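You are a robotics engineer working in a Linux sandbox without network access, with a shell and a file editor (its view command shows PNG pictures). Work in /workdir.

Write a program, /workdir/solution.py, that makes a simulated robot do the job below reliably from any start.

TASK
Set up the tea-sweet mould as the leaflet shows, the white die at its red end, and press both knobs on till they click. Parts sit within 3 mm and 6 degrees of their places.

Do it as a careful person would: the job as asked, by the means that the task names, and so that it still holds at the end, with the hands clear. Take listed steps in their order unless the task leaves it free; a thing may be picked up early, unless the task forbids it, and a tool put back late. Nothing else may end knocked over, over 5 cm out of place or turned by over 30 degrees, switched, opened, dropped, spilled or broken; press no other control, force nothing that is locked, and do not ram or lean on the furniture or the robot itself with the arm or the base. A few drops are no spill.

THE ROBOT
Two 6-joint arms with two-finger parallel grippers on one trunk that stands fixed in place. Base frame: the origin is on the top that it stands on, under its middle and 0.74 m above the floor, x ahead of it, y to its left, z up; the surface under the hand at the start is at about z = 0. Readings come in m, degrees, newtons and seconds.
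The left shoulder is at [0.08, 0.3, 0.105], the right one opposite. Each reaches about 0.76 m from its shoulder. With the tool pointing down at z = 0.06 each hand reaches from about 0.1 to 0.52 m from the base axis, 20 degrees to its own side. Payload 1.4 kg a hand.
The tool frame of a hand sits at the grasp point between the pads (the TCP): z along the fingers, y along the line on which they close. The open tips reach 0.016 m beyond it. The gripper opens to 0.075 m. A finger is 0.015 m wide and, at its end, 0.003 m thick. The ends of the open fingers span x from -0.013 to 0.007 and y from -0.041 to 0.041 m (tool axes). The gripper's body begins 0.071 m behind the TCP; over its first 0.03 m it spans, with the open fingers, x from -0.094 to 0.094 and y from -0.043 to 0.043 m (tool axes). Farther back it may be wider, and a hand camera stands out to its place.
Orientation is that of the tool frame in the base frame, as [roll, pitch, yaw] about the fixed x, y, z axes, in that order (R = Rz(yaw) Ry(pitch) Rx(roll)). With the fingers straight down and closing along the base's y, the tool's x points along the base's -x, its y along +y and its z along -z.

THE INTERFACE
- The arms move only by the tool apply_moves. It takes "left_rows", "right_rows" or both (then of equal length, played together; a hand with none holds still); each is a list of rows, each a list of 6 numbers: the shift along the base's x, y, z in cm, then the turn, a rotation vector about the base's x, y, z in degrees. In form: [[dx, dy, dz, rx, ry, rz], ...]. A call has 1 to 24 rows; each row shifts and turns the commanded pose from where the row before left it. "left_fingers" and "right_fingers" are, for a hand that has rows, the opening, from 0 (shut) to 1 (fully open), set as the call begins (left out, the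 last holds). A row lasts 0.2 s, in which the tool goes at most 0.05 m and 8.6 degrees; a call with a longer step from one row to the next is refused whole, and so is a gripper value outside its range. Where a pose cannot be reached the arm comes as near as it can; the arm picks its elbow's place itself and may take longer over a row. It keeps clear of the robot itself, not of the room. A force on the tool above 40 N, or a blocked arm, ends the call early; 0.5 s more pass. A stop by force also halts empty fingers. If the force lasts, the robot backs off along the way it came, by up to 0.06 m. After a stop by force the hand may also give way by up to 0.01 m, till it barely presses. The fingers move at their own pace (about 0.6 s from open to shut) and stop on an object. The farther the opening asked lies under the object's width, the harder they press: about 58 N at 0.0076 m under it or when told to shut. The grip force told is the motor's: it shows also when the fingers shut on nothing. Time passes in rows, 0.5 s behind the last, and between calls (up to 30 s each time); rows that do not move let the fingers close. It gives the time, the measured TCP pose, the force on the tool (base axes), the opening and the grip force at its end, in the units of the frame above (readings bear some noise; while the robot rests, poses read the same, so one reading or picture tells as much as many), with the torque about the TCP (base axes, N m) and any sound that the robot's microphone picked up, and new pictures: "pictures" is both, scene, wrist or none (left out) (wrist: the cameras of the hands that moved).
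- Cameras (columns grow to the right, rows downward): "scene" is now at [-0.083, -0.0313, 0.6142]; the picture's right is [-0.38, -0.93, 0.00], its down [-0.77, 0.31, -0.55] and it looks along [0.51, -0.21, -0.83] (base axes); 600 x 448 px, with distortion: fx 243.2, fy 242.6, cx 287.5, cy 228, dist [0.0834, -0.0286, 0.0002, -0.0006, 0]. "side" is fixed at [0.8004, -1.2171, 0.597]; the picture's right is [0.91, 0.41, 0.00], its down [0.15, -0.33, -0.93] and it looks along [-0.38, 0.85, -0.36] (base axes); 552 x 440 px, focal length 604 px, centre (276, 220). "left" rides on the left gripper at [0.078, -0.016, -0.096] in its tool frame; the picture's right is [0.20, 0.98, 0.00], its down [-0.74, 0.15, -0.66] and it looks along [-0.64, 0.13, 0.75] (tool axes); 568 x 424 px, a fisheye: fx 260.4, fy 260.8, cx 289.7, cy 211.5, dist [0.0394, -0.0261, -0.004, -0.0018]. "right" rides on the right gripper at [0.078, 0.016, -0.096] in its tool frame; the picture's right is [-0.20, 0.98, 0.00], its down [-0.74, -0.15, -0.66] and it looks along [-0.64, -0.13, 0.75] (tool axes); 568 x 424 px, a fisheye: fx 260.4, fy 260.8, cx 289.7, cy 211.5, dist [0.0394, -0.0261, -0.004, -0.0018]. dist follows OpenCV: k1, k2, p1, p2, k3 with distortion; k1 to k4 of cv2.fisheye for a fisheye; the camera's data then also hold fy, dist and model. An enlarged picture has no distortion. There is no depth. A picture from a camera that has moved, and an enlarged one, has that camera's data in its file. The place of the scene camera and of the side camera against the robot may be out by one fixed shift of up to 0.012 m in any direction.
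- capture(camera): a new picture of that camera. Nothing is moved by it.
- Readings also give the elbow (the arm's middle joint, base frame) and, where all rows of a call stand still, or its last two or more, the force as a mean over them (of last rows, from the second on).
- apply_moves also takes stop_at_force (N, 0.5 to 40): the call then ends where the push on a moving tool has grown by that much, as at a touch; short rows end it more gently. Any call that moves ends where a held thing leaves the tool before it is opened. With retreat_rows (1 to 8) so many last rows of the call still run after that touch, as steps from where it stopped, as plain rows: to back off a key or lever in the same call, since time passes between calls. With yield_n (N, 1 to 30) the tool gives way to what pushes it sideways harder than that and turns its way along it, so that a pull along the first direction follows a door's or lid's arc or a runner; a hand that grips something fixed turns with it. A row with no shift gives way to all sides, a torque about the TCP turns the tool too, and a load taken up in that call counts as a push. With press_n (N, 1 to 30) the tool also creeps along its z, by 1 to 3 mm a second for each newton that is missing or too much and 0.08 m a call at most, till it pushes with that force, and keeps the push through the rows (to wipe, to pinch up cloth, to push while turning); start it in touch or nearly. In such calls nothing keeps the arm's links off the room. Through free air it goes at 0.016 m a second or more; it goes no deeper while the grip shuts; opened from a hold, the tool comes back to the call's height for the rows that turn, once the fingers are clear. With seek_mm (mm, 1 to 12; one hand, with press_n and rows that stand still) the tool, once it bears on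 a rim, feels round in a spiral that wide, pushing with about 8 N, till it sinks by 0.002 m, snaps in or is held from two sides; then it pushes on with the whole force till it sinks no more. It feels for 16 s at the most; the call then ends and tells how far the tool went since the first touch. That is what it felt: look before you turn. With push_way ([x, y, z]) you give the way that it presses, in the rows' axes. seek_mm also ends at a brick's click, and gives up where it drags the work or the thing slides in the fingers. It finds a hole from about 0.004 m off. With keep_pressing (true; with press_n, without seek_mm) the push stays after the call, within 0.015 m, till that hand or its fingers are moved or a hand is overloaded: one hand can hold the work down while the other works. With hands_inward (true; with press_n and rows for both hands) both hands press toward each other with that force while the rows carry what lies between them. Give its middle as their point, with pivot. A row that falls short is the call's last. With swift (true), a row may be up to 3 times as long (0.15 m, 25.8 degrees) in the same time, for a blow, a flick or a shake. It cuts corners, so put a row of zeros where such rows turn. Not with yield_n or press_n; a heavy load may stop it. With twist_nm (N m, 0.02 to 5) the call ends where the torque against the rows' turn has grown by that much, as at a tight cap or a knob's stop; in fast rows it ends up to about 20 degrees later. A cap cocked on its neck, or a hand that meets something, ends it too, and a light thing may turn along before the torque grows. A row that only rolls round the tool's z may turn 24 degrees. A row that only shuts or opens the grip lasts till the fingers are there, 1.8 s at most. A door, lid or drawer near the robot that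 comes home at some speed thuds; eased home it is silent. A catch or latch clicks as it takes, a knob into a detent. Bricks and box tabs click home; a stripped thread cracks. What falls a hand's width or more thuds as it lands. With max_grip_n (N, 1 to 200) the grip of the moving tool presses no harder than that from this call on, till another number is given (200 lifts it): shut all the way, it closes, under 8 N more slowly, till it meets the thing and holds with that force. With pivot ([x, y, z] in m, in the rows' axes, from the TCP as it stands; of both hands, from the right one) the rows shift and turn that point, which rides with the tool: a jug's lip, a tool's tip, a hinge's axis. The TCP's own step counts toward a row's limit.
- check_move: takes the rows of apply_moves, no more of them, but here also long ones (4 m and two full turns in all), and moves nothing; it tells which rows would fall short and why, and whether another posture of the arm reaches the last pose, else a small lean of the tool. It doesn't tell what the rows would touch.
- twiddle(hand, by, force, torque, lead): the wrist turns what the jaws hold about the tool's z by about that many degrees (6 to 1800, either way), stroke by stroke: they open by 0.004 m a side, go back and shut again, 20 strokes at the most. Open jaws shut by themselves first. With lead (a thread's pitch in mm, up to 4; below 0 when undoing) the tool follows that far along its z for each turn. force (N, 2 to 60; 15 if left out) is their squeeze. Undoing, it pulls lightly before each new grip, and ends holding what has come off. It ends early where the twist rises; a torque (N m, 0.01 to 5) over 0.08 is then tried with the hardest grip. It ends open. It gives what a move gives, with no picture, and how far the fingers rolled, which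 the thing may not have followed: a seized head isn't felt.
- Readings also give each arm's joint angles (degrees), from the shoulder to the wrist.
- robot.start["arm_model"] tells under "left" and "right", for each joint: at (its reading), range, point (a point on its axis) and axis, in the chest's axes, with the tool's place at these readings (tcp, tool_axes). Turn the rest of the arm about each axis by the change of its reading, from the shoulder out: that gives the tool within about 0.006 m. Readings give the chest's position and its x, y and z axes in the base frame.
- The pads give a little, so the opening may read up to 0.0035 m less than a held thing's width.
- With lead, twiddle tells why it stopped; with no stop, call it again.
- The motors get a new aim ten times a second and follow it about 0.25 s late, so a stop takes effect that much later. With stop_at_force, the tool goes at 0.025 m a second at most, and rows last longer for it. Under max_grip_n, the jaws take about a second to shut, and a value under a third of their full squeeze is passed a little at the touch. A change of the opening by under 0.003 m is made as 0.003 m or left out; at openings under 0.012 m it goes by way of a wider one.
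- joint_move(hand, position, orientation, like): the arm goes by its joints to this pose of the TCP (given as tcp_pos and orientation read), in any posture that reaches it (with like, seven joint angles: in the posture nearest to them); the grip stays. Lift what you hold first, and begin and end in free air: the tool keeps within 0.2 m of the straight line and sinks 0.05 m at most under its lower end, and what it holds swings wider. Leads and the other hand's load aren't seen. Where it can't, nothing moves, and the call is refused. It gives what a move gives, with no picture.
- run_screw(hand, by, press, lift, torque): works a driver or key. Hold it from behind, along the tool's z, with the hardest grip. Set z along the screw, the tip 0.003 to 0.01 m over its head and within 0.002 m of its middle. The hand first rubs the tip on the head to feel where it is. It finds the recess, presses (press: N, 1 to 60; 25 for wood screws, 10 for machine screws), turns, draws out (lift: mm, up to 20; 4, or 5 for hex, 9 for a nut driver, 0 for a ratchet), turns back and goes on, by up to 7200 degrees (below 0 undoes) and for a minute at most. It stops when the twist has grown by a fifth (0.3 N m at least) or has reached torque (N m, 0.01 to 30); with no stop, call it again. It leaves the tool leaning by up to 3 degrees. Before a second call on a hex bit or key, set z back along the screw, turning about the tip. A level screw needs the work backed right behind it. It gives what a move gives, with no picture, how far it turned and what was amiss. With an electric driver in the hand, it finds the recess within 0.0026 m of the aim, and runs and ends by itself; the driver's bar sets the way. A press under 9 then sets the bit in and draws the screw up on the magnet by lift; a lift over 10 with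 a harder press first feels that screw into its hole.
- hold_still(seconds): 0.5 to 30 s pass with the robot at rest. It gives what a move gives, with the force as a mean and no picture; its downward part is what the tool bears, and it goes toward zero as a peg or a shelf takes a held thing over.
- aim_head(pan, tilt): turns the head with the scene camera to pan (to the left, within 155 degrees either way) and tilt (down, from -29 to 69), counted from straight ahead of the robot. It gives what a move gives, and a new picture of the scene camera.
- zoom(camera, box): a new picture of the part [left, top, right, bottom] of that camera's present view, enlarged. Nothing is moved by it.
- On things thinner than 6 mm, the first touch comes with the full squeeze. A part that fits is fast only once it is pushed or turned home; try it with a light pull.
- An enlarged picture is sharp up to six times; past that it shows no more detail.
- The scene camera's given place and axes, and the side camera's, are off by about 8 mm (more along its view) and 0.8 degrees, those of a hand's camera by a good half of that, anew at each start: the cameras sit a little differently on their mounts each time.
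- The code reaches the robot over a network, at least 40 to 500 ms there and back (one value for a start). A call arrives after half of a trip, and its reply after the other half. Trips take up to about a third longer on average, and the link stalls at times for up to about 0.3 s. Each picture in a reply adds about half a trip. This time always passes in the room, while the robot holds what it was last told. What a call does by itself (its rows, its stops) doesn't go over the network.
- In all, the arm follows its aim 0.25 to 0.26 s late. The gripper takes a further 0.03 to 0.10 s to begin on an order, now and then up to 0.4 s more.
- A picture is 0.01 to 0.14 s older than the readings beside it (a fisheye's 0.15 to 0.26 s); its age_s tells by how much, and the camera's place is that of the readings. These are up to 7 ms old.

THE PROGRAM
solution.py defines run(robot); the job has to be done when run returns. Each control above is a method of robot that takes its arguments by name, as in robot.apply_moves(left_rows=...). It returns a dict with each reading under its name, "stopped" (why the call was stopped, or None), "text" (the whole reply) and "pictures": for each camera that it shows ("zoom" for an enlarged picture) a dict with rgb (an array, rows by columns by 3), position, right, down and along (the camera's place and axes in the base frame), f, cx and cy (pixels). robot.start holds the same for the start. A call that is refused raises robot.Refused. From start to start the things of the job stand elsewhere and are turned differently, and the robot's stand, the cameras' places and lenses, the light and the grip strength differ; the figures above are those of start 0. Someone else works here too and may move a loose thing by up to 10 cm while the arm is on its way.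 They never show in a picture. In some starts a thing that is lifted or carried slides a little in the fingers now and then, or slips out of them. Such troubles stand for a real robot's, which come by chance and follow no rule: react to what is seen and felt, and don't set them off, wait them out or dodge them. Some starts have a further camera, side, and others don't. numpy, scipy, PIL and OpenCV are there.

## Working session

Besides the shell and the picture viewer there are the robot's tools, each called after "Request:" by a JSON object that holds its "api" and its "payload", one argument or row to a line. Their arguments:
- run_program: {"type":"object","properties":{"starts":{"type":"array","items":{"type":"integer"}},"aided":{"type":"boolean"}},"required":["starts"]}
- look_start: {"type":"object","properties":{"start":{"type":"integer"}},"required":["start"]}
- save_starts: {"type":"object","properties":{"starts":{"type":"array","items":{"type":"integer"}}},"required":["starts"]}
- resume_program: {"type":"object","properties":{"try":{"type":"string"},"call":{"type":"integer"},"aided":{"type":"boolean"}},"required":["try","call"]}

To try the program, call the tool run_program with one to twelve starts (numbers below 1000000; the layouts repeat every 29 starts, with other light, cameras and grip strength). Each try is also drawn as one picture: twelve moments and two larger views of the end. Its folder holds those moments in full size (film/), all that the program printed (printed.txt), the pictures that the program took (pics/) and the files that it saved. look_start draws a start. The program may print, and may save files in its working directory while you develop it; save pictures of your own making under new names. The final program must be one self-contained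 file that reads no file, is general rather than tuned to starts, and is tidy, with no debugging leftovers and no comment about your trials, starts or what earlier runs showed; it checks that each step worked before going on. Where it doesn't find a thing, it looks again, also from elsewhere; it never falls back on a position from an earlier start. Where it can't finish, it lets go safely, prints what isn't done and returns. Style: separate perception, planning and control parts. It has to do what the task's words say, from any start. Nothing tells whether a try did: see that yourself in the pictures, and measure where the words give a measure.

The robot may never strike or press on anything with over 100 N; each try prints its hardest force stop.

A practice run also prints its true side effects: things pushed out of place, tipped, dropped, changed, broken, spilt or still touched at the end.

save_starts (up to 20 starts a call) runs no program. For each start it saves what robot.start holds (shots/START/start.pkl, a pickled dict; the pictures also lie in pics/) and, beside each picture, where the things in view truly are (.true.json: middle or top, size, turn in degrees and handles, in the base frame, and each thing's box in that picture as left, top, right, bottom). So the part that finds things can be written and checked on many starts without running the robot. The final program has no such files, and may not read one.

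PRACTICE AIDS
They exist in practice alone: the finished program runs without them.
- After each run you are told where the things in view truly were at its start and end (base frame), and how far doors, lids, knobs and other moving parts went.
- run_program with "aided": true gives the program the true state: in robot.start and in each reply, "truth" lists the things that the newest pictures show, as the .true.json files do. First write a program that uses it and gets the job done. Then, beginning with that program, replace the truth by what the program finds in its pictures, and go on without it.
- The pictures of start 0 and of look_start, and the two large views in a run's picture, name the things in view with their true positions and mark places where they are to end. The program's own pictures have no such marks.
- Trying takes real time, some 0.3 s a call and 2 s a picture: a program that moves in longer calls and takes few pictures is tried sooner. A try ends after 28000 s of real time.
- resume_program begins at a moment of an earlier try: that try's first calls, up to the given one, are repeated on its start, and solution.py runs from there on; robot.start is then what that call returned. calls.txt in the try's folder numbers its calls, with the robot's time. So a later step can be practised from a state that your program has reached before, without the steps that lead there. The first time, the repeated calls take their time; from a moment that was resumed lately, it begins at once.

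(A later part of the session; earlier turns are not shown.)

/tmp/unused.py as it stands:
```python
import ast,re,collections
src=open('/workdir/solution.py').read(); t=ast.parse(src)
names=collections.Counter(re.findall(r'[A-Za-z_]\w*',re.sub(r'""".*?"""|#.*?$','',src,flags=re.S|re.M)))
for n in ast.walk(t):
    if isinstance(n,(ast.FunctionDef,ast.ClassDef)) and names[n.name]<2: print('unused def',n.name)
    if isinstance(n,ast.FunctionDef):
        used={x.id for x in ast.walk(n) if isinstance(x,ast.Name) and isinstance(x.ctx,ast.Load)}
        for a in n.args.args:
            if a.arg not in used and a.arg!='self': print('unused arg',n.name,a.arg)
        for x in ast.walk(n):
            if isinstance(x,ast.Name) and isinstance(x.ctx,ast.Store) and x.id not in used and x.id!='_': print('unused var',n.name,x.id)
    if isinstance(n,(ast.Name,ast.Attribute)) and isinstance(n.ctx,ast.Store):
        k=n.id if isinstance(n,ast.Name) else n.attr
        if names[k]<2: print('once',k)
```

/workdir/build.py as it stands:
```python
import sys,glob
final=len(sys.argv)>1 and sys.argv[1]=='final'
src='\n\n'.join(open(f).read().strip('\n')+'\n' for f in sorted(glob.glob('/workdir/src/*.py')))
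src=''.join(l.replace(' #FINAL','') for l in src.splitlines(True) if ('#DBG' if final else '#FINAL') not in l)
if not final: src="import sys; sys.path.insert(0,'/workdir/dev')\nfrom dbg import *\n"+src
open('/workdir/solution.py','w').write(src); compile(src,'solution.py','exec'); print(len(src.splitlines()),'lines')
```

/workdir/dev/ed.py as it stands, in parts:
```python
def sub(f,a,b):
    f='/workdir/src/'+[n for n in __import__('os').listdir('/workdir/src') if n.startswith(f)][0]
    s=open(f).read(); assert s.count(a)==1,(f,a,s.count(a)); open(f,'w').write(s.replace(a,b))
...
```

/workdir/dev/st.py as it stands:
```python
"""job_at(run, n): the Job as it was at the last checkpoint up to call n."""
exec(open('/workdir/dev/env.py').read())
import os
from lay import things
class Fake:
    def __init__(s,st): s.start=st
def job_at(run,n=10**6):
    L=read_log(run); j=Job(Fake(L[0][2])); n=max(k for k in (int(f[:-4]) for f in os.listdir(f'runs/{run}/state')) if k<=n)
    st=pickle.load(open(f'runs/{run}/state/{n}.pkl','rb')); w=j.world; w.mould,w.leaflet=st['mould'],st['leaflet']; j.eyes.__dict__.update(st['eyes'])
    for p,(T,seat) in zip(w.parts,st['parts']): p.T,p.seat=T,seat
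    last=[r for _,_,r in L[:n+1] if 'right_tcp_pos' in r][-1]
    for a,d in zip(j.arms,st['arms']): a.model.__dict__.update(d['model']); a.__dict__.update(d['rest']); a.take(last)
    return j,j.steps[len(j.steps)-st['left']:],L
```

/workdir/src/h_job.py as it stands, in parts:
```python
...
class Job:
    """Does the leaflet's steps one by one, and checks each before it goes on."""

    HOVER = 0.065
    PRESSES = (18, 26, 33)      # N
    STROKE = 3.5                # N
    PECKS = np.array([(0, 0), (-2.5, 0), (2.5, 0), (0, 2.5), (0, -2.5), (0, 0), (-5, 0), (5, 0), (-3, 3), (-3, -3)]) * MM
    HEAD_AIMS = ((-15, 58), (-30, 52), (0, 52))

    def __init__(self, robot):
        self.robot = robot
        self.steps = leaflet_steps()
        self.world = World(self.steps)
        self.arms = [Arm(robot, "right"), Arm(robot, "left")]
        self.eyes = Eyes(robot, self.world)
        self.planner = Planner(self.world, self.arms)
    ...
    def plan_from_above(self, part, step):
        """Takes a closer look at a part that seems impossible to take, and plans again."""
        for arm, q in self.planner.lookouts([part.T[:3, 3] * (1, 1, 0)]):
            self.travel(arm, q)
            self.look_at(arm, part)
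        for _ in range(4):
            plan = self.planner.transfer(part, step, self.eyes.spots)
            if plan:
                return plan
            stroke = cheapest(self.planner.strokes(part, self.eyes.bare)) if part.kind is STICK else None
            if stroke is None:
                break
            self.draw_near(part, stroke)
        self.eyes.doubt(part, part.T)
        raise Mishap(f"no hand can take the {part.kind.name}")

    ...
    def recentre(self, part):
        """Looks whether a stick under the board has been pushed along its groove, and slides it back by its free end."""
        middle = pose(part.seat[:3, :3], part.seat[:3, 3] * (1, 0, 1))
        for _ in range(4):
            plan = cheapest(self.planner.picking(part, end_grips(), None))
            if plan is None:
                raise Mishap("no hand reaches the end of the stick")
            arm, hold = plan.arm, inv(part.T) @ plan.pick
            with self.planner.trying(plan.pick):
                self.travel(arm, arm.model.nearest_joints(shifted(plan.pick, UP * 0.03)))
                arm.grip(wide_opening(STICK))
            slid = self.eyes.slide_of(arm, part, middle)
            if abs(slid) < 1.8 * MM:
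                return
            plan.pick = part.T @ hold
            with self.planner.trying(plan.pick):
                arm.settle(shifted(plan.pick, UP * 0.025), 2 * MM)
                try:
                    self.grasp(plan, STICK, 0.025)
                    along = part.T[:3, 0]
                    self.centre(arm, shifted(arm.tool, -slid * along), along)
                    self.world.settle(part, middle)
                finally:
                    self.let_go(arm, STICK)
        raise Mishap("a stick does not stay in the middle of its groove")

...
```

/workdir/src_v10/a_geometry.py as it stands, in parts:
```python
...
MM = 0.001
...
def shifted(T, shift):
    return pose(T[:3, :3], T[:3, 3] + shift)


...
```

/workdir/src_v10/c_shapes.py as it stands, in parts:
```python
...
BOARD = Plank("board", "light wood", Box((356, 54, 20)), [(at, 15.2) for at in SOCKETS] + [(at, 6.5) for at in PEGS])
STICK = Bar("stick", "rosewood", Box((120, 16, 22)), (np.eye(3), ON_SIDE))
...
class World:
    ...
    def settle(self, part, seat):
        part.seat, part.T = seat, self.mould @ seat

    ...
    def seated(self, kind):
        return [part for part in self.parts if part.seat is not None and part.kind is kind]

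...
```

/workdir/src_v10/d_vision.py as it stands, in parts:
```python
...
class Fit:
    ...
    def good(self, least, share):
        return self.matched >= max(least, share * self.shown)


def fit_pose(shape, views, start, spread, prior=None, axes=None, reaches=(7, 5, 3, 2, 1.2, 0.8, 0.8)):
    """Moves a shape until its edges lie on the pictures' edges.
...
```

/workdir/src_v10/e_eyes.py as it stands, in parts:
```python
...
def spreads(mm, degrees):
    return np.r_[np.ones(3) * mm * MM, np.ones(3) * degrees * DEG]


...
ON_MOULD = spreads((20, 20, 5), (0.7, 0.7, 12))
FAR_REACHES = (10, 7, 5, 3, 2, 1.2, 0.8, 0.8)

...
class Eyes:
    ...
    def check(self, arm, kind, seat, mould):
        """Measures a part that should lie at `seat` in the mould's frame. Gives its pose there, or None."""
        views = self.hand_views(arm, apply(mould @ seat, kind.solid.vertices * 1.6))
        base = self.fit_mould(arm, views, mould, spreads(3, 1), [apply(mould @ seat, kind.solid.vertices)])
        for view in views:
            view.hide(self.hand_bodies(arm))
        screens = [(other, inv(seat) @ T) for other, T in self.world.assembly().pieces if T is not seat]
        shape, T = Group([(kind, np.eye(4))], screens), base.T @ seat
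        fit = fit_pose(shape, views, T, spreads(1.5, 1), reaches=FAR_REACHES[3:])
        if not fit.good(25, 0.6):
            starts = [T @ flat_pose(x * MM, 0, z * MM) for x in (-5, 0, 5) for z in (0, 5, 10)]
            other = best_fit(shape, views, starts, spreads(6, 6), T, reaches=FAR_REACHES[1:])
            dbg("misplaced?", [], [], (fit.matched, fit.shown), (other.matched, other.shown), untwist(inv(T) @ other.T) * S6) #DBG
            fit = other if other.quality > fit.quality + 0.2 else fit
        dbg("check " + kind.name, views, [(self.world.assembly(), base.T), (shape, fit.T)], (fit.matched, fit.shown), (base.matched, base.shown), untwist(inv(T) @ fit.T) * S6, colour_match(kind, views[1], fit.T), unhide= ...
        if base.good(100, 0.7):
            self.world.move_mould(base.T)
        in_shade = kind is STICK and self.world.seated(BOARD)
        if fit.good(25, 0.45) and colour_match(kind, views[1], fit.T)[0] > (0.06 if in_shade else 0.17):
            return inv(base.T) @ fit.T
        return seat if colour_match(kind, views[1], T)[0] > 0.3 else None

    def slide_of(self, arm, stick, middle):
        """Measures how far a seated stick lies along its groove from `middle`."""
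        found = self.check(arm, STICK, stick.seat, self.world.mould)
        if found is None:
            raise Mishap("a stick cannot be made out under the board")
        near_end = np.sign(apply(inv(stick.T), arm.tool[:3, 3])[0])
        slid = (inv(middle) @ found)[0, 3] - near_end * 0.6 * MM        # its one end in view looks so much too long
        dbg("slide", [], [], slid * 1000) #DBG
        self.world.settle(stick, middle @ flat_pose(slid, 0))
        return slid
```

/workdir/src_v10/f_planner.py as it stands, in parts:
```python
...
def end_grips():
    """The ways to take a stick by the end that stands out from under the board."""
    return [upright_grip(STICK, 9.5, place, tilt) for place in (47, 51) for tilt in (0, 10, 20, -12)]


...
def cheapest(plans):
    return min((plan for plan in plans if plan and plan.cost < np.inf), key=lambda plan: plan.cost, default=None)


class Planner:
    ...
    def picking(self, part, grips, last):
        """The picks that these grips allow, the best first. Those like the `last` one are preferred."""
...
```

```bash
cd /workdir; cat src/g_arm.py; cat src/d_vision.py
```

```text
# =====================================================================================================
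# Control: one arm
# =====================================================================================================

class Arm:
    """Moves one arm to true poses, and keeps its readings. A move that is stopped raises a Mishap."""

    ROWS = 24
    SHAKE = np.radians((0.8, 1.1, -1.0, 0.8, 0.9, 0.9))
    STIFFNESS = np.array((80, 80, 80, 10, 10, 10))      # N m per radian

    def __init__(self, robot, hand):
        self.robot, self.hand = robot, hand
        self.model = ArmModel(robot.start, hand)
        self.take(robot.start)
        self.command = self.model.read_pose(robot.start)
        self.adrift = True          # the robot's aim may differ from `command`
        self.bias = np.zeros(6)     # what the joints sag
        self.load = None
        self.snapped = False        # whether the load was heard to snap on, and not to pop off since

    def take(self, reply):
        self.reply = reply
        self.q = self.model.kinematics.inverse(self.model.read_pose(reply))
        self.opening = reply[self.hand + "_gripper_width"]

    @property
    def tool(self):
        return self.model.tool(self.q)

    @property
    def held(self):
        return self.tool @ inv(self.load.hold)

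    def grips(self, kind, askew=12 * MM):
        return -4.2 * MM < self.opening - kind.width < 1.8 * MM + askew and self.reply[self.hand + "_gripper_force"] > 10

    def accept(self, reply):
        self.take(reply)
        heard = str(reply.get("heard"))
        self.snapped = heard.rfind("snap") > heard.rfind("pop") or self.snapped and "pop" not in heard
        dbg_reply(self, reply) #DBG
        self.adrift |= "out of reach" in reply["text"]
        if reply["stopped"]:
            self.command, self.adrift = self.model.read_pose(reply), True
            raise Mishap(f"the {self.hand} arm was stopped: {reply['stopped']}")

    def call(self, rows, **options):
        self.accept(self.robot.apply_moves(**{self.hand + "_rows": np.asarray(rows, float).tolist()}, **options))

    def swing(self, q):
        """Lets the robot find its own way to a posture, in free air. Tells whether it found one."""
        T = self.model.kinematics.forward(q)
        try:
            reply = self.robot.joint_move(hand=self.hand, position=T[:3, 3].tolist(), orientation=to_euler(T).tolist(),
                                          like=np.degrees(np.insert(q, 2, 0)).tolist())
        except self.robot.Refused:
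            return False
        self.command, self.adrift = T, False
        self.accept(reply)
        return True

    def realign(self):
        """Makes the robot's aim agree with `command` again. Where the robot refuses that, it is left for later."""
        if self.adrift:
            self.swing(self.model.kinematics.inverse(self.command))

    def play(self, postures):
        """Commands one posture per row; a step that is too long for a row gets several."""
        poses, rows = [self.command, *map(self.model.kinematics.forward, postures)], []
        for A, B in zip(poses, poses[1:]):
            shift, turn = (B - A)[:3, 3] * 100, np.degrees(rotvec(B @ inv(A)))
            count = int(max(np.linalg.norm(shift) / 4.5, np.linalg.norm(turn) / 8)) + 1
            rows += [np.r_[shift, turn] / count] * count
        self.command = poses[-1]
        for i in range(0, len(rows), self.ROWS):
            self.call(rows[i:i + self.ROWS])

    def follow(self, path, pace=0.028):
        """Goes along a path of postures, at most `pace` metres a row. It slows down at the end, as the arm would swing on."""
        path = np.array(between([self.model.kinematics.inverse(self.command), *(q + self.bias for q in path)], 3 * DEG))
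        poses = [self.model.kinematics.forward(q) for q in path]
        lengths = [max(gap(a, b), angle_between(a, b) * 0.25, 1e-9) for a, b in zip(poses, poses[1:])]
        run = np.r_[0, np.cumsum(lengths)]
        speeds = np.r_[0.5, np.ones(max(int(np.ceil(run[-1] / pace - 1.9)), 0)), 0.7, 0.45, 0.2, 0.05]
        marks = np.cumsum(speeds) / speeds.sum() * run[-1]
        self.play([*np.stack([np.interp(marks, run, joint) for joint in path.T], -1), path[-1], path[-1]])

    def straight(self, T, pace=0.012):
        """Goes to a true tool pose in a straight line."""
        start = self.tool
        turn, shift = rotvec(T @ inv(start)), T[:3, 3] - start[:3, 3]
        shares = np.linspace(0, 1, int(np.linalg.norm(shift) / 0.01) + 2)[1:]
        self.follow([self.model.nearest_joints(pose(rot(turn * s) @ start[:3, :3], start[:3, 3] + shift * s))
                     for s in shares], pace)

    def plumb(self, T, height, step=1.3 * MM, linger=4, shake=(0.8, 0.5)):
        """Goes along the vertical through the tool pose T to this height above it, and gives the height reached.

        The joints are shaken a little on the way, which frees them from their friction.
        """
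        start = self.tool[2, 3] - T[2, 3]
        heights = np.r_[np.linspace(start, height, int(abs(height - start) / step) + 2)[1:], [height] * linger]
        postures = [self.model.nearest_joints(shifted(T, UP * z)) + self.bias for z in heights]
        sizes = np.linspace(*shake, len(heights)) * (-1) ** np.arange(len(heights))
        self.play([q + self.SHAKE * size for q, size in zip(postures, sizes)] + postures[-1:] * 2)
        return self.tool[2, 3] - T[2, 3]

    def settle(self, T, tolerance, tries=2):
        """Comes to rest within `tolerance` of a true tool pose in free air, from above."""
        self.realign()
        goal, over = self.model.nearest_joints(T), shifted(T, UP * max(self.tool[2, 3] - T[2, 3], 0))
        if not alike(self.tool, over, 8 * MM, 3 * DEG):
            self.straight(over)
        for _ in range(tries):
            self.plumb(T, 0.0, 5 * MM, 15, (1.0, 0.2))
            dbg("settle", [], [], (self.tool[:3, 3] - T[:3, 3]) * 1000, np.degrees(self.q - goal), np.degrees(self.bias)) #DBG
            if not alike(self.tool, self.model.tool(goal), 12 * MM, 3 * DEG):
                self.bias, self.adrift = np.zeros(6), True
                raise Mishap(f"something holds the {self.hand} hand back")
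            self.bias = np.clip(self.bias + 0.4 * (goal - self.q), -1.5 * DEG, 1.5 * DEG)
            if gap(self.tool, T) < tolerance:
                break

    def relax(self):
        """Stops pushing on whatever the hand touches."""
        self.play([self.q + self.bias] * 2)

    def grip(self, opening):
        self.call(np.zeros((4, 6)), **{self.hand + "_fingers": float(np.clip(opening / MAX_OPENING, 0, 1))})

    def pushing(self, q, point, force):
        """The aim past the posture q with which the soft joints push this point of the tool down with this force."""
        heights = np.array([apply(self.model.tool(q + step), point)[2] for step in np.vstack([np.zeros(6), np.eye(6) * 1e-4])])
        return q + self.bias + (heights[0] - heights[1:]) / 1e-4 * force / self.STIFFNESS

    def press(self, point, force):
        """Pushes straight down at this point for a moment."""
        q, point = self.q, apply(inv(self.tool), point)
        shares = np.r_[np.linspace(0, 1, 9)[1:], np.ones(5), np.linspace(1, 0, 6)[1:], 0, 0]
        self.play([self.pushing(q, point, force * share) for share in shares[:13]]) #DBG
        dbg("press", [], [], force, self.reply[self.hand + "_contact_force"], self.reply.get("heard"), untwist(inv(self.model.tool(q)) @ self.tool) * S6); shares = shares[13:] #DBG
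        self.play([self.pushing(q, point, force * share) for share in shares])

    def stroke(self, T, point, shift, force):
        """Goes by this shift from the tool pose T, while it pushes this point of the tool down."""
        ramp, way = np.linspace(0, force, 7), np.linspace(0, 1, int(np.linalg.norm(shift) / (5 * MM)) + 2)
        stages = [(0, push) for push in ramp] + [(share, force) for share in way] + [(1, push) for push in ramp[::-1]]
        for part in (stages[:8], stages[8:18], stages[18:-7]): #DBG
            self.play([self.pushing(self.model.nearest_joints(shifted(T, shift * share)), point, push) for share, push in part]) #DBG
            self.robot.capture(camera=self.hand); dbg("stroke", [], [], apply(self.tool, point) * 1000, apply(T, point) * 1000, self.reply[self.hand + "_contact_force"], [t["centre"] for t in self.reply.get("truth", []) if "stick" in t["name"]]) #DBG
        stages = stages[-7:] #DBG
        self.play([self.pushing(self.model.nearest_joints(shifted(T, shift * share)), point, push) for share, push in stages])

# =====================================================================================================
# Perception: pictures, colours and edges
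# =====================================================================================================

# The shades of each colour against the table's: log(red / green), log(blue / green), their spread, and the
# range of log brightness. The further shades are those of shadow, sheen and mirrored wood.
COLOURS = {
    "white": [(0.06, -0.02, 0.03, -0.5, 0.8), (0.14, -0.08, 0.035, -0.8, -0.1)],
    "black": [(0.06, 0.04, 0.06, -4.0, -0.65), (0.2, -0.08, 0.06, -4.0, -1.4), (0.33, -0.25, 0.08, -4.0, -1.75)],
    "blue": [(-0.30, 0.46, 0.16, -1.8, 0.2)],
    "green": [(-0.28, -0.26, 0.11, -1.4, 0.3)],
    "pink": [(0.40, 0.09, 0.08, -0.6, 0.5), (0.5, 0.02, 0.06, -1.0, -0.3)],
    "yellow": [(0.20, -0.95, 0.15, -1.2, 0.4)],
    "rosewood": [(0.56, -0.19, 0.09, -2.5, -0.8), (0.7, -0.42, 0.09, -2.6, -1.5), (0.42, -0.08, 0.05, -1.4, -0.7),
                 (0.31, -0.03, 0.04, -1.0, -0.5), (0.22, 0.0, 0.035, -0.7, -0.1)],
    "table": [(0.0, 0.0, 0.028, -0.7, 0.3)],
    "tray wood": [(0.35, -0.30, 0.05, -1.6, -0.55), (0.26, -0.2, 0.04, -1.1, -0.4)],
    "mould wood": [(0.34, -0.44, 0.06, -1.3, 0.3)],
    "light wood": [(0.22, -0.37, 0.06, -1.1, 0.4)],
    "red": [(1.1, -0.05, 0.25, -0.9, 0.2)],
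}
PART_COLOURS = (*DIE_ORDER, "rosewood")


class View:
    """One picture, with the camera's pose T in the base frame."""

    def __init__(self, picture, T=None):
        self.T = camera_pose(picture) if T is None else T
        self.focal = np.array([picture["f"], picture.get("fy", picture["f"])])
        self.centre = np.array([picture["cx"], picture["cy"]]) - 0.5
        self.model, self.dist = picture.get("model"), picture.get("dist")
        self.image = cv2.GaussianBlur(picture["rgb"].astype(np.float32), (0, 0), 0.7) + 4
        self.size = np.array(self.image.shape[1::-1])
        self.blind = cv2.dilate((self.image.max(2) < 14).astype(np.uint8), np.ones((15, 15))) * (self.model == "fisheye")
        self.hidden = self.blind.copy()
        self.table = None
        self._odds, self._shares = None, {}

    @property
    def eye(self):
        return self.T[:3, 3]

    def project(self, points):
        x, y, z = np.moveaxis(apply(inv(self.T), points), -1, 0)
        k = self.dist
        if self.model == "fisheye":
            r = np.hypot(x, y) + 1e-12
            angle = np.arctan2(r, z)
            scale = angle * np.polyval([*k[::-1], 1], np.minimum(angle, 1.3) ** 2) / r
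        else:
            scale = 1 / np.maximum(z, 2e-3)
            if self.model == "radial":
                scale *= np.polyval([k[1], k[0], 1], np.minimum((x * x + y * y) * scale ** 2, 2.0))
        return np.stack([x * scale, y * scale], -1) * self.focal + self.centre

    def rays(self, pixels):
        flat = (np.asarray(pixels, float) - self.centre) / self.focal
        seen = np.linalg.norm(flat, axis=-1, keepdims=True) + 1e-12
        true, k = seen, self.dist
        for _ in range(6 if self.model else 0):
            terms = [*k[::-1], 1] if self.model == "fisheye" else [k[1], k[0], 1]
            true = seen / np.polyval(terms, np.minimum(true, 1.3) ** 2)
        angle = true if self.model == "fisheye" else np.arctan(true)
        return np.concatenate([flat / seen * np.sin(angle), np.cos(angle)], -1) @ self.T[:3, :3].T

    def on_plane(self, pixels, z):
        rays = self.rays(pixels)
        return self.eye + rays * ((z - self.eye[2]) / np.minimum(rays[..., 2:], -1e-3))

    def lookup(self, image, pixels):
        x, y = np.moveaxis(np.clip(np.rint(pixels), 0, self.size - 1).astype(int), -1, 0)
        return image[y, x]

    def shows(self, pixels):
        return ((pixels > 3) & (pixels < self.size - 4)).all(-1) & (self.lookup(self.hidden, pixels) == 0)

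    def hide(self, bodies):
        """Marks what these convex bodies cover, instead of what was marked before."""
        covered = np.zeros_like(self.blind)
        for vertices in bodies:
            if ((vertices - self.eye) @ self.T[:3, 2]).max() > 0.02:
                polygon = self.project(outline(vertices, self.eye, 60)[0])
                cv2.fillPoly(covered, [np.clip(polygon, -2e4, 2e4).round().astype(np.int32)], 1)
        self.hidden = self.blind | cv2.dilate(covered, np.ones((2 * int(self.focal[0] / 200) + 3,) * 2))

    def tints(self):
        red, green, blue = np.moveaxis(cv2.GaussianBlur(self.image, (0, 0), 0.6), -1, 0)
        return np.log(np.dstack([red / green, blue / green, (red + green + blue) / 3]))

    def balance(self, known=None):
        """Takes the table's colour as the reference for all others; `known` is from this camera's last picture."""
        grid = np.stack(np.meshgrid(np.arange(0.1, 0.55, 0.005), np.arange(-0.6, 0.35, 0.005), 0.0), -1).reshape(-1, 3)
        pixels = self.project(grid)
        tints = self.lookup(self.tints(), pixels[self.shows(pixels)])
        self.table = np.array([-0.07, -0.01, 5.0]) if known is None else known
        for width in (0.2, 0.08, 0.04) if known is None else (0.04,):
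            near = (np.linalg.norm(tints[:, :2] - self.table[:2], axis=1) < width) & (tints[:, 2] > self.table[2] - 0.8)
            if near.sum() > 150:
                self.table = np.r_[np.median(tints[near, :2], axis=0), np.percentile(tints[near, 2], 65)]
        return self.table

    def share(self, colour):
        """For each pixel, from 0 to 1, how surely it has this colour."""
        if self._odds is None:
            a, b, light = np.moveaxis(self.tints() - self.table.astype(np.float32), -1, 0)

            def odds(a0, b0, spread, darkest, lightest):
                miss = ((a - a0) ** 2 + (b - b0) ** 2) / spread ** 2 + ((light - np.clip(light, darkest, lightest)) / 0.1) ** 2
                return np.square(np.square(6 / (6 + miss)))

            self._odds = {name: np.max([odds(*shade) for shade in shades], axis=0) for name, shades in COLOURS.items()}
        if colour not in self._shares:
            rivals = sum(odds * (0.3 if name in PART_COLOURS and colour in PART_COLOURS else 1)
                         for name, odds in self._odds.items() if name != colour)
            self._shares[colour] = self._odds[colour] / (self._odds[colour] + rivals + 0.002)
        return self._shares[colour]


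def project_edges(view, T, shape):
    """The shape's edge points that the view shows: base-frame points, pixels and outward normals in the picture."""
    points, tangents = shape.edges(apply(inv(T), view.eye))
    points = apply(T, points)
    pixels = view.project(points)
    along = unit(view.project(points + tangents @ T[:3, :3].T * 1e-4) - pixels)
    shown = view.shows(pixels)
    return points[shown], pixels[shown], np.c_[along[:, 1], -along[:, 0]][shown]


def find_edges(view, pixels, normals, reach, colour):
    """How far along each normal the picture's edge lies, and how clear it is. With a colour, that has to end there."""
    steps = np.arange(-np.ceil(reach) - 3, np.ceil(reach) + 3.1, 0.5)

    def profile(image):
        lines = [(pixels + side * normals[:, ::-1] * (1, -1))[:, None] + steps[:, None] * normals[:, None]
                 for side in (-1.2, 0, 1.2)]
        return sum(cv2.remap(image, at.astype(np.float32), None, cv2.INTER_LINEAR, borderMode=cv2.BORDER_REPLICATE)
                   for at in lines) / 3

    values = profile(view.image)
    slope = np.linalg.norm(values[:, 2:] - values[:, :-2], axis=2)
    before, here, after = slope[:, 4:-6], slope[:, 5:-5], slope[:, 6:-4]
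    clear = np.minimum(here / (values[:, 6:-6].mean(2) + 30) / 0.1, 1) * ((here >= before) & (here > after))
    if colour:
        share = profile(view.share(colour))
        inner, outer = share[:, :-12] + share[:, 2:-10], share[:, 12:] + share[:, 10:-2]
        clear = clear * np.clip((inner - outer) * 0.7 + 0.3, 0.15, 1)
    best = (clear * (1 + 0.002 * here) * np.exp(-0.5 * (steps[6:-6] / reach) ** 2)).argmax(1)
    a, b, c, clear = (column[np.arange(len(best)), best] for column in (before, here, after, clear))
    return steps[6:-6][best] + 0.25 * np.clip((a - c) / (a - 2 * b + c - 1e-6), -2, 2), clear


@dataclass
class Fit:
    T: np.ndarray
    information: np.ndarray     # about a shift and a turn of the shape's origin, in base axes
    matched: int                # edge points that lie on an edge of the picture
    shown: int
    quality: float              # up to 1; it counts clear edges for more than faint ones

    def good(self, least, share):
        return self.matched >= max(least, share * self.shown)


def fit_pose(shape, views, start, spread, prior=None, axes=None, reaches=(7, 5, 3, 2, 1.2, 0.8, 0.8)):
    """Moves a shape until its edges lie on the pictures' edges.

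    `spread` tells how far it may be from `prior`: three shifts and three turns, along and about the
    frame `axes` (base axes at the shape's origin, if left out). `reaches` are search ranges in mm.
    """
    T, prior = start, start if prior is None else prior
    axes = pose(p=prior[:3, 3]) if axes is None else axes
    stiffness = np.diag(np.asarray(spread, float) ** -2)
    for reach in reaches:
        rows, misses, weights, scales = [np.zeros((0, 6))], [[]], [[]], [[]]
        for view in views:
            points, pixels, normals = project_edges(view, T, shape)
            if len(points) == 0:
                continue
            nudged = [view.project(points + step) for step in np.eye(3) * 1e-5]
            slopes = np.stack([((moved - pixels) * normals).sum(1) for moved in nudged], 1) / 1e-5
            span = np.clip(reach * MM * np.median(np.linalg.norm(slopes, axis=1)), 2, 30)
            miss, clear = find_edges(view, pixels, normals, span, shape.colour if shape.solid_colour and reach >= 2 else None)
            rows.append(np.c_[slopes, np.cross(points - axes[:3, 3], slopes)] @ np.kron(np.eye(2), axes[:3, :3]))
            misses.append(miss), weights.append(clear * (clear > 0.08)), scales.append(np.full(len(miss), span / 3.5))
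        J, miss, weight, scale = np.vstack(rows), *map(np.concatenate, (misses, weights, scales))
        offset, step = untwist(inv(axes) @ T @ inv(prior) @ axes), np.zeros(6)
        for widen in (3, 2, 1, 1, 1):
            w = weight / (1 + ((miss - J @ step) / (scale * widen)) ** 2) / np.maximum(scale * 2, 0.8) ** 2
            step = np.linalg.solve(J.T * w @ J + stiffness, J.T * w @ miss - stiffness @ offset)
        T = axes @ twist(step) @ inv(axes) @ T
    to_base = np.kron(np.eye(2), axes[:3, :3])
    to_base[:3, 3:] = np.cross(axes[:3, :3].T, T[:3, 3] - axes[:3, 3]).T
    J = J @ np.linalg.inv(to_base)
    matched = (abs(miss - J @ to_base @ step) < 1.6 * scale) & (weight > 0.15)
    return Fit(T, J.T * w @ J, int(matched.sum()), len(miss), np.sqrt(weight[matched]).sum() / (len(miss) + 15))


def turned_guesses(shape, view, T, span, count=4):
    """The likeliest poses of a shape if the camera looks up to `span` degrees off its given direction."""
    points, _, normals = project_edges(view, T, shape)
    if len(points) < 20:
        return [T]
    light = np.log(view.image + 30)
    across, down = cv2.Sobel(light, -1, 1, 0) / 8, cv2.Sobel(light, -1, 0, 1) / 8
    slopes = [np.linalg.norm(across * np.cos(a) + down * np.sin(a), axis=2) for a in np.arange(8) * np.pi / 8]
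    evidence = np.dstack([cv2.GaussianBlur(np.minimum(slope, 0.06), (0, 0), view.focal[0] / 130) for slope in slopes])
    evidence = (evidence - 0.7 * evidence.mean(2, keepdims=True)) * (view.hidden == 0)[..., None]
    bins = np.rint(np.arctan2(normals[:, 1], normals[:, 0]) / np.pi * 8).astype(int) % 8
    pans, rolls = np.arange(-span, span + 0.1, 0.7), np.arange(-span, span + 0.1, 1.5)
    turns = np.radians(list(itertools.product(pans, pans, rolls)))
    moves = [view.T @ pose(rot(turn)) @ inv(view.T) for turn in turns]
    scores = np.array([view.lookup(evidence, view.project(apply(move, points)))[np.arange(len(bins)), bins].mean()
                       for move in moves])
    guesses = []
    for _ in range(count):
        best = scores.argmax()
        guesses.append(moves[best] @ T)
        scores[np.linalg.norm(turns - turns[best], axis=1) < 3 * DEG] = -1
    return guesses


def colour_match(kind, view, T, shifts=np.zeros((1, 3))):
    """For the part at each shift of T, up to 1: how well its colour fills its outline and ends there."""
    share = view.share(kind.colour)
    means = []
    for probes, least in zip(kind.probes(apply(inv(T), view.eye)), (0.75, 0.6)):
        pixels = view.project(apply(T, probes) + shifts[:, None])
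        shown = view.shows(pixels)
        means.append((view.lookup(share, pixels) * shown).sum(1) / np.maximum(shown.sum(1), least * len(probes)))
    return means[0] * (1 - means[1]) ** 1.5


def relief(view, face):
    """How much fine detail the middle of a face with this pose shows, or None if it is not well in view."""
    steps = np.arange(-12, 12.1, 0.4) * MM
    grid = np.stack(np.meshgrid(steps, steps, 0.0), -1)[:, :, 0]
    pixels, middle = view.project(apply(face, grid)), np.linalg.norm(grid, axis=2) < 7 * MM
    if unit(apply(inv(face), view.eye))[2] < 0.35 or view.shows(pixels[middle]).mean() < 0.9:
        return None
    light = np.log(view.lookup(cv2.GaussianBlur(view.image.mean(2), (0, 0), 1.0), pixels) + 60)
    return np.percentile(abs(cv2.GaussianBlur(light, (0, 0), 0.8) - cv2.GaussianBlur(light, (0, 0), 2))[middle], 85)


def search(kind, view, allowed, floor=TRAY_FLOOR / 2, rests=(np.eye(3),)):
    """Poses in which the part may rest in this picture, with their scores. `allowed` picks the places to try."""
    mask = ((view.share(kind.colour) > 0.5) & (view.hidden == 0)).astype(np.uint8)
    _, labels, stats, _ = cv2.connectedComponentsWithStats(cv2.morphologyEx(mask, cv2.MORPH_OPEN, np.ones((2, 2))))
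    size = np.ptp(kind.solid.vertices, axis=0)
    pitch, yaw_step = (3 * MM, 15 * DEG) if kind.round else (4 * MM, 6 * DEG) if kind is STICK else (10 * MM, 4 * DEG)
    found = []
    for label in np.flatnonzero(stats[1:, 4] > 25) + 1:
        pixels = np.argwhere(labels == label)[:, ::-1]
        for rest in rests:
            height = floor + kind.depth(rest)
            if kind is LEAFLET:
                spots = view.on_plane(pixels, 0.02) * (1, 1, 0)
            else:
                spots = view.on_plane(pixels, height)
            spots = np.unique(np.round(spots[allowed(spots), :2] / pitch), axis=0) * pitch
            if len(spots) * pitch ** 2 < 0.3 * size[0] * size[1]:
                continue
            spots = spots[::len(spots) // 1500 + 1]
            middle = spots.mean(0)
            shifts = np.c_[spots - middle, np.zeros(len(spots))]
            spin = 1e-9 if kind.round and upright(rest) else 2 * np.pi if kind is LEAFLET else np.pi
            poses = [flat_pose(*middle, height, yaw) @ pose(rest) for yaw in np.arange(0, spin, yaw_step)]
            scores = np.array([colour_match(kind, view, T, shifts) for T in poses])
            for _ in range(2):
                turn, spot = np.unravel_index(scores.argmax(), scores.shape)
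                if scores[turn, spot] > 0.25:
                    found.append((scores[turn, spot], shifted(poses[turn], shifts[spot])))
                scores[:, np.linalg.norm(shifts - shifts[spot], axis=1) < size[1] * 1.3] = 0
    return sorted(found, key=lambda hit: -hit[0])
```

```bash
cd /workdir; cat dev/ed.py; cat > /tmp/e.py <<'EOF'
from ed import *
sub('e_','''FAR_REACHES = (10''','''IN_GROOVE = spreads((4, 0.6, 0.3), (0.3, 0.2, 0.5))
FAR_REACHES = (10''')
sub('e_','''        fit = fit_pose(shape, views, T, spreads(1.5, 1), reaches=FAR_REACHES[3:])
        if not fit.good(25, 0.6):
''','''        covered = kind is STICK and self.world.seated(BOARD)
        if covered:
            fit = fit_pose(shape, views, T, IN_GROOVE, axes=T, reaches=FAR_REACHES[2:])
        else:
            fit = fit_pose(shape, views, T, spreads(1.5, 1), reaches=FAR_REACHES[3:])
        if not fit.good(25, 0.6):
''')
sub('e_','''        in_shade = kind is STICK and self.world.seated(BOARD)
''','')
sub('e_','0.06 if in_shade else','0.06 if covered else')
sub('e_','''        found = self.check(arm, STICK, stick.seat, self.world.mould)
''','''        self.world.settle(stick, middle)
        found = self.check(arm, STICK, middle, self.world.mould)
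''')
sub('h_','''        for _ in range(4):
            plan = cheapest(self.planner.picking(part, end_grips(), None))''','''        for tolerance in self.SLIDES:
            plan = cheapest(self.planner.picking(part, end_grips(), None))''')
sub('h_','if abs(slid) < 1.8 * MM:','if abs(slid) < tolerance:')
sub('h_','shifted(arm.tool, -slid * along), along)','shifted(arm.tool, -1.2 * slid * along), along)      # the fingers give a little')
sub('h_','''    HEAD_AIMS =''','''    SLIDES = np.array([1.4, 1.6, 1.8, 2.0]) * MM
    HEAD_AIMS =''')
EOF
cd dev; PYTHONPATH=. python /tmp/e.py; cd ..; grep -n "def settle" -A8 src/f_planner.py src/c_shapes.py; python build.py; grep -n "def assembly" -A8 src/*.py
```

```text
def sub(f,a,b):
    f='/workdir/src/'+[n for n in __import__('os').listdir('/workdir/src') if n.startswith(f)][0]
    s=open(f).read(); assert s.count(a)==1,(f,a,s.count(a)); open(f,'w').write(s.replace(a,b))
def cut(f,a,b,new):
    f='/workdir/src/'+[n for n in __import__('os').listdir('/workdir/src') if n.startswith(f)][0]
    s=open(f).read(); assert s.count(a)==1,(f,a,s.count(a)); i=s.index(a); j=s.index(b,i+1) if b else len(s); open(f,'w').write(s[:i]+new+s[j:])
src/c_shapes.py:376:    def settle(self, part, seat):
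src/c_shapes.py-377-        part.seat, part.T = seat, self.mould @ seat
src/c_shapes.py-378-
src/c_shapes.py-379-    def fulfils(self, step):
src/c_shapes.py-380-        return any(gap(part.seat, step.seat) < 20 * MM for part in self.seated(step.kind))
src/c_shapes.py-381-
src/c_shapes.py-382-    def assembly(self):
src/c_shapes.py-383-        """The mould with all that sits in it, in the mould's frame."""
src/c_shapes.py-384-        return Group([(MOULD, np.eye(4))] + [(PEG, flat_pose(at * MM, 0)) for at in PEGS]
2442 lines
src/c_shapes.py:382:    def assembly(self):
src/c_shapes.py-383-        """The mould with all that sits in it, in the mould's frame."""
src/c_shapes.py-384-        return Group([(MOULD, np.eye(4))] + [(PEG, flat_pose(at * MM, 0)) for at in PEGS]
src/c_shapes.py-385-                     + [(part.kind, part.seat) for part in self.parts if part.seat is not None])
src/c_shapes.py-386-
src/c_shapes.py-387-    def floors(self):
src/c_shapes.py-388-        """The heights of the table, the mould and, once it is on, the board."""
src/c_shapes.py-389-        return [0.0, MOULD_TOP * MM] + [part.T[2, 3] + BOARD.top * MM for part in self.seated(BOARD)]
src/c_shapes.py-390-
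```

```bash
cd /workdir; sed -n '/def dbg_drop/,/^def /p' dev/dbg.py; echo "green topple" > dev/drop.txt; cat runs/038_start337/printed.txt | head -40
```

```text
def dbg_drop(job,plan,part):
    f='/workdir/dev/drop.txt'; names=open(f).read().split() if os.path.exists(f) else []
    if part.kind.name.split()[0] not in names or id(part) in DROPPED: return
    DROPPED.add(id(part)); g=sys._getframe(1).f_globals; arm=plan.arm; T=g['shifted'](arm.tool,g['UP']*.075)
    arm.straight(T,.02)
    if part.kind.round and 'topple' in names:
        H=arm.held; k=len(DROPPED); opts=[g['shifted'](g['pose'](g['rot'](arm.tool[:3,1]*s*.85)@arm.tool[:3,:3],arm.tool[:3,3]),-g['UP']*.01*(k%3)) for s in (-1,1)]
        arm.straight(min(opts,key=lambda P:job.planner.strain(arm.model,P)),.02)
    if part.kind.name=='stick':
        H=arm.held; opts=[g['shifted'](H@g['pose'](g['rot'](g['X']*s*1.15))@arm.load.hold,-g['UP']*.04) for s in (-1,1)]
        arm.straight(min(opts,key=lambda P:job.planner.strain(arm.model,P)),.02)
    arm.grip(.075); arm.grip(.075); arm.adrift=True; raise g['Mishap']('practice drop')
def dbg_enough(left):
Trouble: the left arm was stopped: stopped in row 6 (left hand): the held thing left the tool; the commanded pose is now the measured one
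Trouble: the left arm cannot get there: it found no way there; nothing moved
Trouble: the left arm cannot get there: it found no way there; nothing moved
Trouble: the left arm cannot get there: it found no way there; nothing moved
Trouble: the left arm cannot get there: it found no way there; nothing moved
Trouble: the left arm cannot get there: it found no way there; nothing moved
Trouble: the left arm cannot get there: it found no way there; nothing moved
Trouble: the left arm cannot get there: it found no way there; nothing moved
Not done: green die, pink die, blue die, black die, six-hole board, knob at the red end, knob at the plain end
```

Request:
{"api": "run_program", "payload": {
  "starts": [337,340,308],
  "aided": true
}}

```text
start 337: the program ran to its end; ended at 1055 s after 473 calls; force stops 0; side effects: none; picture: runs/040_start337/film.png
truly, at the start (base frame, m): sweet mould base middle [0.365, -0.161, 0.038], turned -44.0 degrees; rest stick middle [0.761, -0.271, 0.011], turned 63.0 degrees; rest stick middle [0.62, -0.36, 0.018], turned 45.0 degrees; white flower die middle [0.221, 0.048, 0.027], turned -45.0 degrees; yellow flower die middle [0.132, 0.049, 0.027], turned -45.0 degrees; green flower die middle [0.304, 0.228, 0.02], turned -143.0 degrees; pink flower die middle [0.177, 0.004, 0.027], turned -45.0 degrees; blue flower die middle [0.221, 0.16, 0.027], turned 94.0 degrees; black flower die middle [0.175, 0.093, 0.027], turned -45.0 degrees; six-hole board middle [0.453, -0.118, 0.01], turned -46.0 degrees; wooden knob middle [0.33, -0.454, 0.013], turned -49.0 degrees; wooden knob middle [0.596, -0.428, 0.02], turned -45.0 degrees; fittings tray middle [0.613, -0.367, 0.006], turned -45.0 degrees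; die tray middle [0.198, 0.071, 0.006], turned -45.0 degrees; tea-sweet mould leaflet middle [0.586, 0.034, 0.133], turned -47.0 degrees
truly, at the end (base frame, m): sweet mould base middle [0.365, -0.161, 0.038], turned -44.0 degrees; rest stick middle [0.462, -0.256, 0.033], turned 136.0 degrees; rest stick middle [0.267, -0.067, 0.033], turned 136.0 degrees; white flower die middle [0.29, -0.088, 0.036], turned -119.0 degrees; yellow flower die middle [0.32, -0.117, 0.036], turned -134.0 degrees; green flower die middle [0.35, -0.147, 0.036], turned -16.0 degrees; pink flower die middle [0.38, -0.176, 0.036], turned -134.0 degrees; blue flower die middle [0.41, -0.205, 0.036], turned 4.0 degrees; black flower die middle [0.441, -0.234, 0.036], turned -165.0 degrees; six-hole board middle [0.365, -0.161, 0.054], turned -44.0 degrees; wooden knob middle [0.25, -0.05, 0.078], turned 26.0 degrees; wooden knob middle [0.479, -0.273, 0.078], turned -28.0 degrees
Trouble: practice drop
TRUTH stick 1.2, stick 0.9, six-hole 0.0, knob 0.5, knob 1.5, white 0.5, yellow 0.4, green 0.6, pink 0.4, blue 0.4, black 0.5
The mould is set up.

start 340: the program ran to its end; ended at 1015 s after 449 calls; force stops 0; side effects: none; picture: runs/040_start340/film.png
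truly, at the start (base frame, m): sweet mould base middle [0.387, -0.165, 0.038], turned -45.0 degrees; rest stick middle [0.668, -0.308, 0.018], turned 45.0 degrees; rest stick middle [0.629, -0.346, 0.018], turned 45.0 degrees; white flower die middle [0.208, 0.037, 0.027], turned -37.0 degrees; yellow flower die middle [0.119, 0.026, 0.027], turned -37.0 degrees; green flower die middle [0.344, 0.209, 0.02], turned 139.0 degrees; pink flower die middle [0.171, -0.012, 0.027], turned -37.0 degrees; blue flower die middle [0.221, 0.21, 0.02], turned -159.0 degrees; black flower die middle [0.157, 0.076, 0.027], turned -37.0 degrees; six-hole board middle [0.465, -0.1, 0.01], turned -48.0 degrees; wooden knob middle [0.367, -0.403, 0.013], turned -23.0 degrees; wooden knob middle [0.606, -0.415, 0.02], turned -45.0 degrees; fittings tray middle [0.622, -0.354, 0.006], turned -45.0 degrees; tea-sweet mould leaflet middle [0.593, 0.051, 0.133], turned -46.0 degrees; die tray middle [0.182, 0.057, 0.006], turned -37.0 degrees
truly, at the end (base frame, m): sweet mould base middle [0.387, -0.165, 0.038], turned -45.0 degrees; rest stick middle [0.483, -0.261, 0.033], turned 135.0 degrees; rest stick middle [0.291, -0.071, 0.033], turned 136.0 degrees; white flower die middle [0.313, -0.091, 0.036], turned -127.0 degrees; yellow flower die middle [0.343, -0.12, 0.036], turned -99.0 degrees; green flower die middle [0.373, -0.151, 0.036], turned -159.0 degrees; pink flower die middle [0.402, -0.18, 0.036], turned -97.0 degrees; blue flower die middle [0.433, -0.209, 0.036], turned 95.0 degrees; black flower die middle [0.462, -0.239, 0.036], turned -157.0 degrees; six-hole board middle [0.388, -0.165, 0.054], turned -45.0 degrees; wooden knob middle [0.274, -0.053, 0.078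], turned 36.0 degrees; wooden knob middle [0.501, -0.278, 0.078], turned -30.0 degrees
Trouble: practice drop
TRUTH stick 0.8, stick 1.6, six-hole 1.0, knob 1.2, knob 1.0, white 0.3, yellow 0.7, green 1.2, pink 0.2, blue 1.6, black 0.8
The mould is set up.

start 308: the program ran to its end; ended at 1159 s after 449 calls; force stops 0; side effects: none; picture: runs/040_start308/film.png
truly, at the start (base frame, m): sweet mould base middle [0.365, -0.161, 0.038], turned -44.0 degrees; rest stick middle [0.761, -0.271, 0.011], turned 63.0 degrees; rest stick middle [0.62, -0.36, 0.018], turned 45.0 degrees; white flower die middle [0.221, 0.048, 0.027], turned -45.0 degrees; yellow flower die middle [0.132, 0.049, 0.027], turned -45.0 degrees; green flower die middle [0.304, 0.228, 0.02], turned -143.0 degrees; pink flower die middle [0.177, 0.004, 0.027], turned -45.0 degrees; blue flower die middle [0.221, 0.16, 0.027], turned 94.0 degrees; black flower die middle [0.175, 0.093, 0.027], turned -45.0 degrees; six-hole board middle [0.453, -0.118, 0.01], turned -46.0 degrees; wooden knob middle [0.33, -0.454, 0.013], turned -49.0 degrees; wooden knob middle [0.596, -0.428, 0.02], turned -45.0 degrees; fittings tray middle [0.613, -0.367, 0.006], turned -45.0 degrees; die tray middle [0.198, 0.071, 0.006], turned -45.0 degrees; tea-sweet mould leaflet middle [0.586, 0.034, 0.133], turned -47.0 degrees
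truly, at the end (base frame, m): sweet mould base middle [0.365, -0.161, 0.038], turned -44.0 degrees; rest stick middle [0.462, -0.255, 0.033], turned 136.0 degrees; rest stick middle [0.267, -0.068, 0.033], turned 136.0 degrees; white flower die middle [0.289, -0.088, 0.036], turned -119.0 degrees; yellow flower die middle [0.32, -0.117, 0.036], turned -120.0 degrees; green flower die middle [0.349, -0.146, 0.036], turned -30.0 degrees; pink flower die middle [0.38, -0.175, 0.036], turned -104.0 degrees; blue flower die middle [0.41, -0.205, 0.036], turned 4.0 degrees; black flower die middle [0.441, -0.235, 0.036], turned -150.0 degrees; six-hole board middle [0.365, -0.161, 0.054], turned -44.0 degrees; wooden knob middle [0.25, -0.05, 0.078], turned 27.0 degrees; wooden knob middle [0.479, -0.273, 0.078], turned -29.0 degrees
truly, parts that move: brown mailer right front ear turns from 90 (shut) to 0 (open) degrees: -0 at the start, -0 to -0 on the way, -0 at the end; brown mailer front wall turns from 90 (shut) to 0 (open) degrees: 0 at the start, 0 to 0 on the way, 0 at the end
Trouble: practice drop
TRUTH stick 0.2, stick 1.2, six-hole 0.0, knob 0.5, knob 1.5, white 0.5, yellow 0.4, green 1.0, pink 0.6, blue 0.4, black 1.2
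The mould is set up.
```

```bash
cd /workdir; : > dev/drop.txt; python dev/q19.py 040; for s in 337 340 308; do echo == $s; grep -n "slide:\|centre:\|TRACE\|Trouble" runs/040_start$s/dbg.txt | cut -c1-140; grep -c . runs/040_start$s/calls.txt; grep -n "joint_move" runs/040_start$s/calls.txt | cut -c1-200; done
```

```text
040_start308 L18 (true,mine) [(-1.4, -1.1), (0.5, -0.0)] slides ['-1.06', '-0.01']
040_start337 L18 (true,mine) [(-0.7, -1.0), (-0.2, -0.5)] slides ['-1.59', '-0.98', '-0.49']
040_start340 L21 (true,mine) [(-1.1, -0.6), (-0.8, -1.2)] slides ['-1.76', '-0.57', '-1.24']
6 mean [-0.62 -0.73] sd [0.62 0.41] err 0.11666666666666668 0.3760171390892826
== 337
45:[72 153s] centre: 1.13
46:[73 156s] centre: 0.72
73:[121 267s] centre: 0.43
242:[394 872s] slide: -1.59
246:[399 890s] centre: -1.91
247:[400 892s] centre: -0.47
249:[407 903s] slide: -0.98
251:[411 909s] slide: -0.49
473
1:1 1.6 s joint_move
2:2 3.2 s joint_move
196:196 429.4 s joint_move
== 340
45:[69 154s] centre: 2.28
46:[70 157s] centre: 0.67
72:[116 266s] centre: 2.08
73:[117 270s] centre: 1.13
74:[118 273s] centre: 0.75
239:[376 842s] slide: -1.76
244:[382 864s] centre: -2.11
245:[383 867s] centre: -1.32
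246:[384 870s] centre: -0.74
248:[391 881s] slide: -0.57
250:[395 887s] slide: -1.24
449
1:1 1.6 s joint_move
2:2 3.3 s joint_move
194:194 440.4 s joint_move
== 308
45:[71 182s] centre: 1.19
46:[72 185s] centre: 1.12
47:[73 189s] centre: 0.63
78:[125 328s] centre: 0.36
239:[387 995s] slide: -1.06
241:[391 1002s] slide: -0.01
449
1:1 1.8 s joint_move
2:2 3.7 s joint_move
198:198 513.3 s joint_move
```

```bash
cd /workdir; cp -r src src_v11; python build.py final; grep -n -i "dbg\|open(\|truth\|import " solution.py; python /tmp/unused.py 2>&1 | tail; python -m pyflakes solution.py 2>&1 | head; cp solution.py solution_final_041.py; wc -l solution.py; cat dev/stop.txt dev/drop.txt
```

```text
2391 lines
10:import itertools
11:from contextlib import contextmanager
12:from dataclasses import dataclass, replace
13:from functools import cache
15:import cv2
16:import numpy as np
17:from scipy.optimize import least_squares
18:from scipy.spatial import ConvexHull, KDTree
unused arg edges eye
unused arg edges eye
python3.13: No module named pyflakes
2391 solution.py
```

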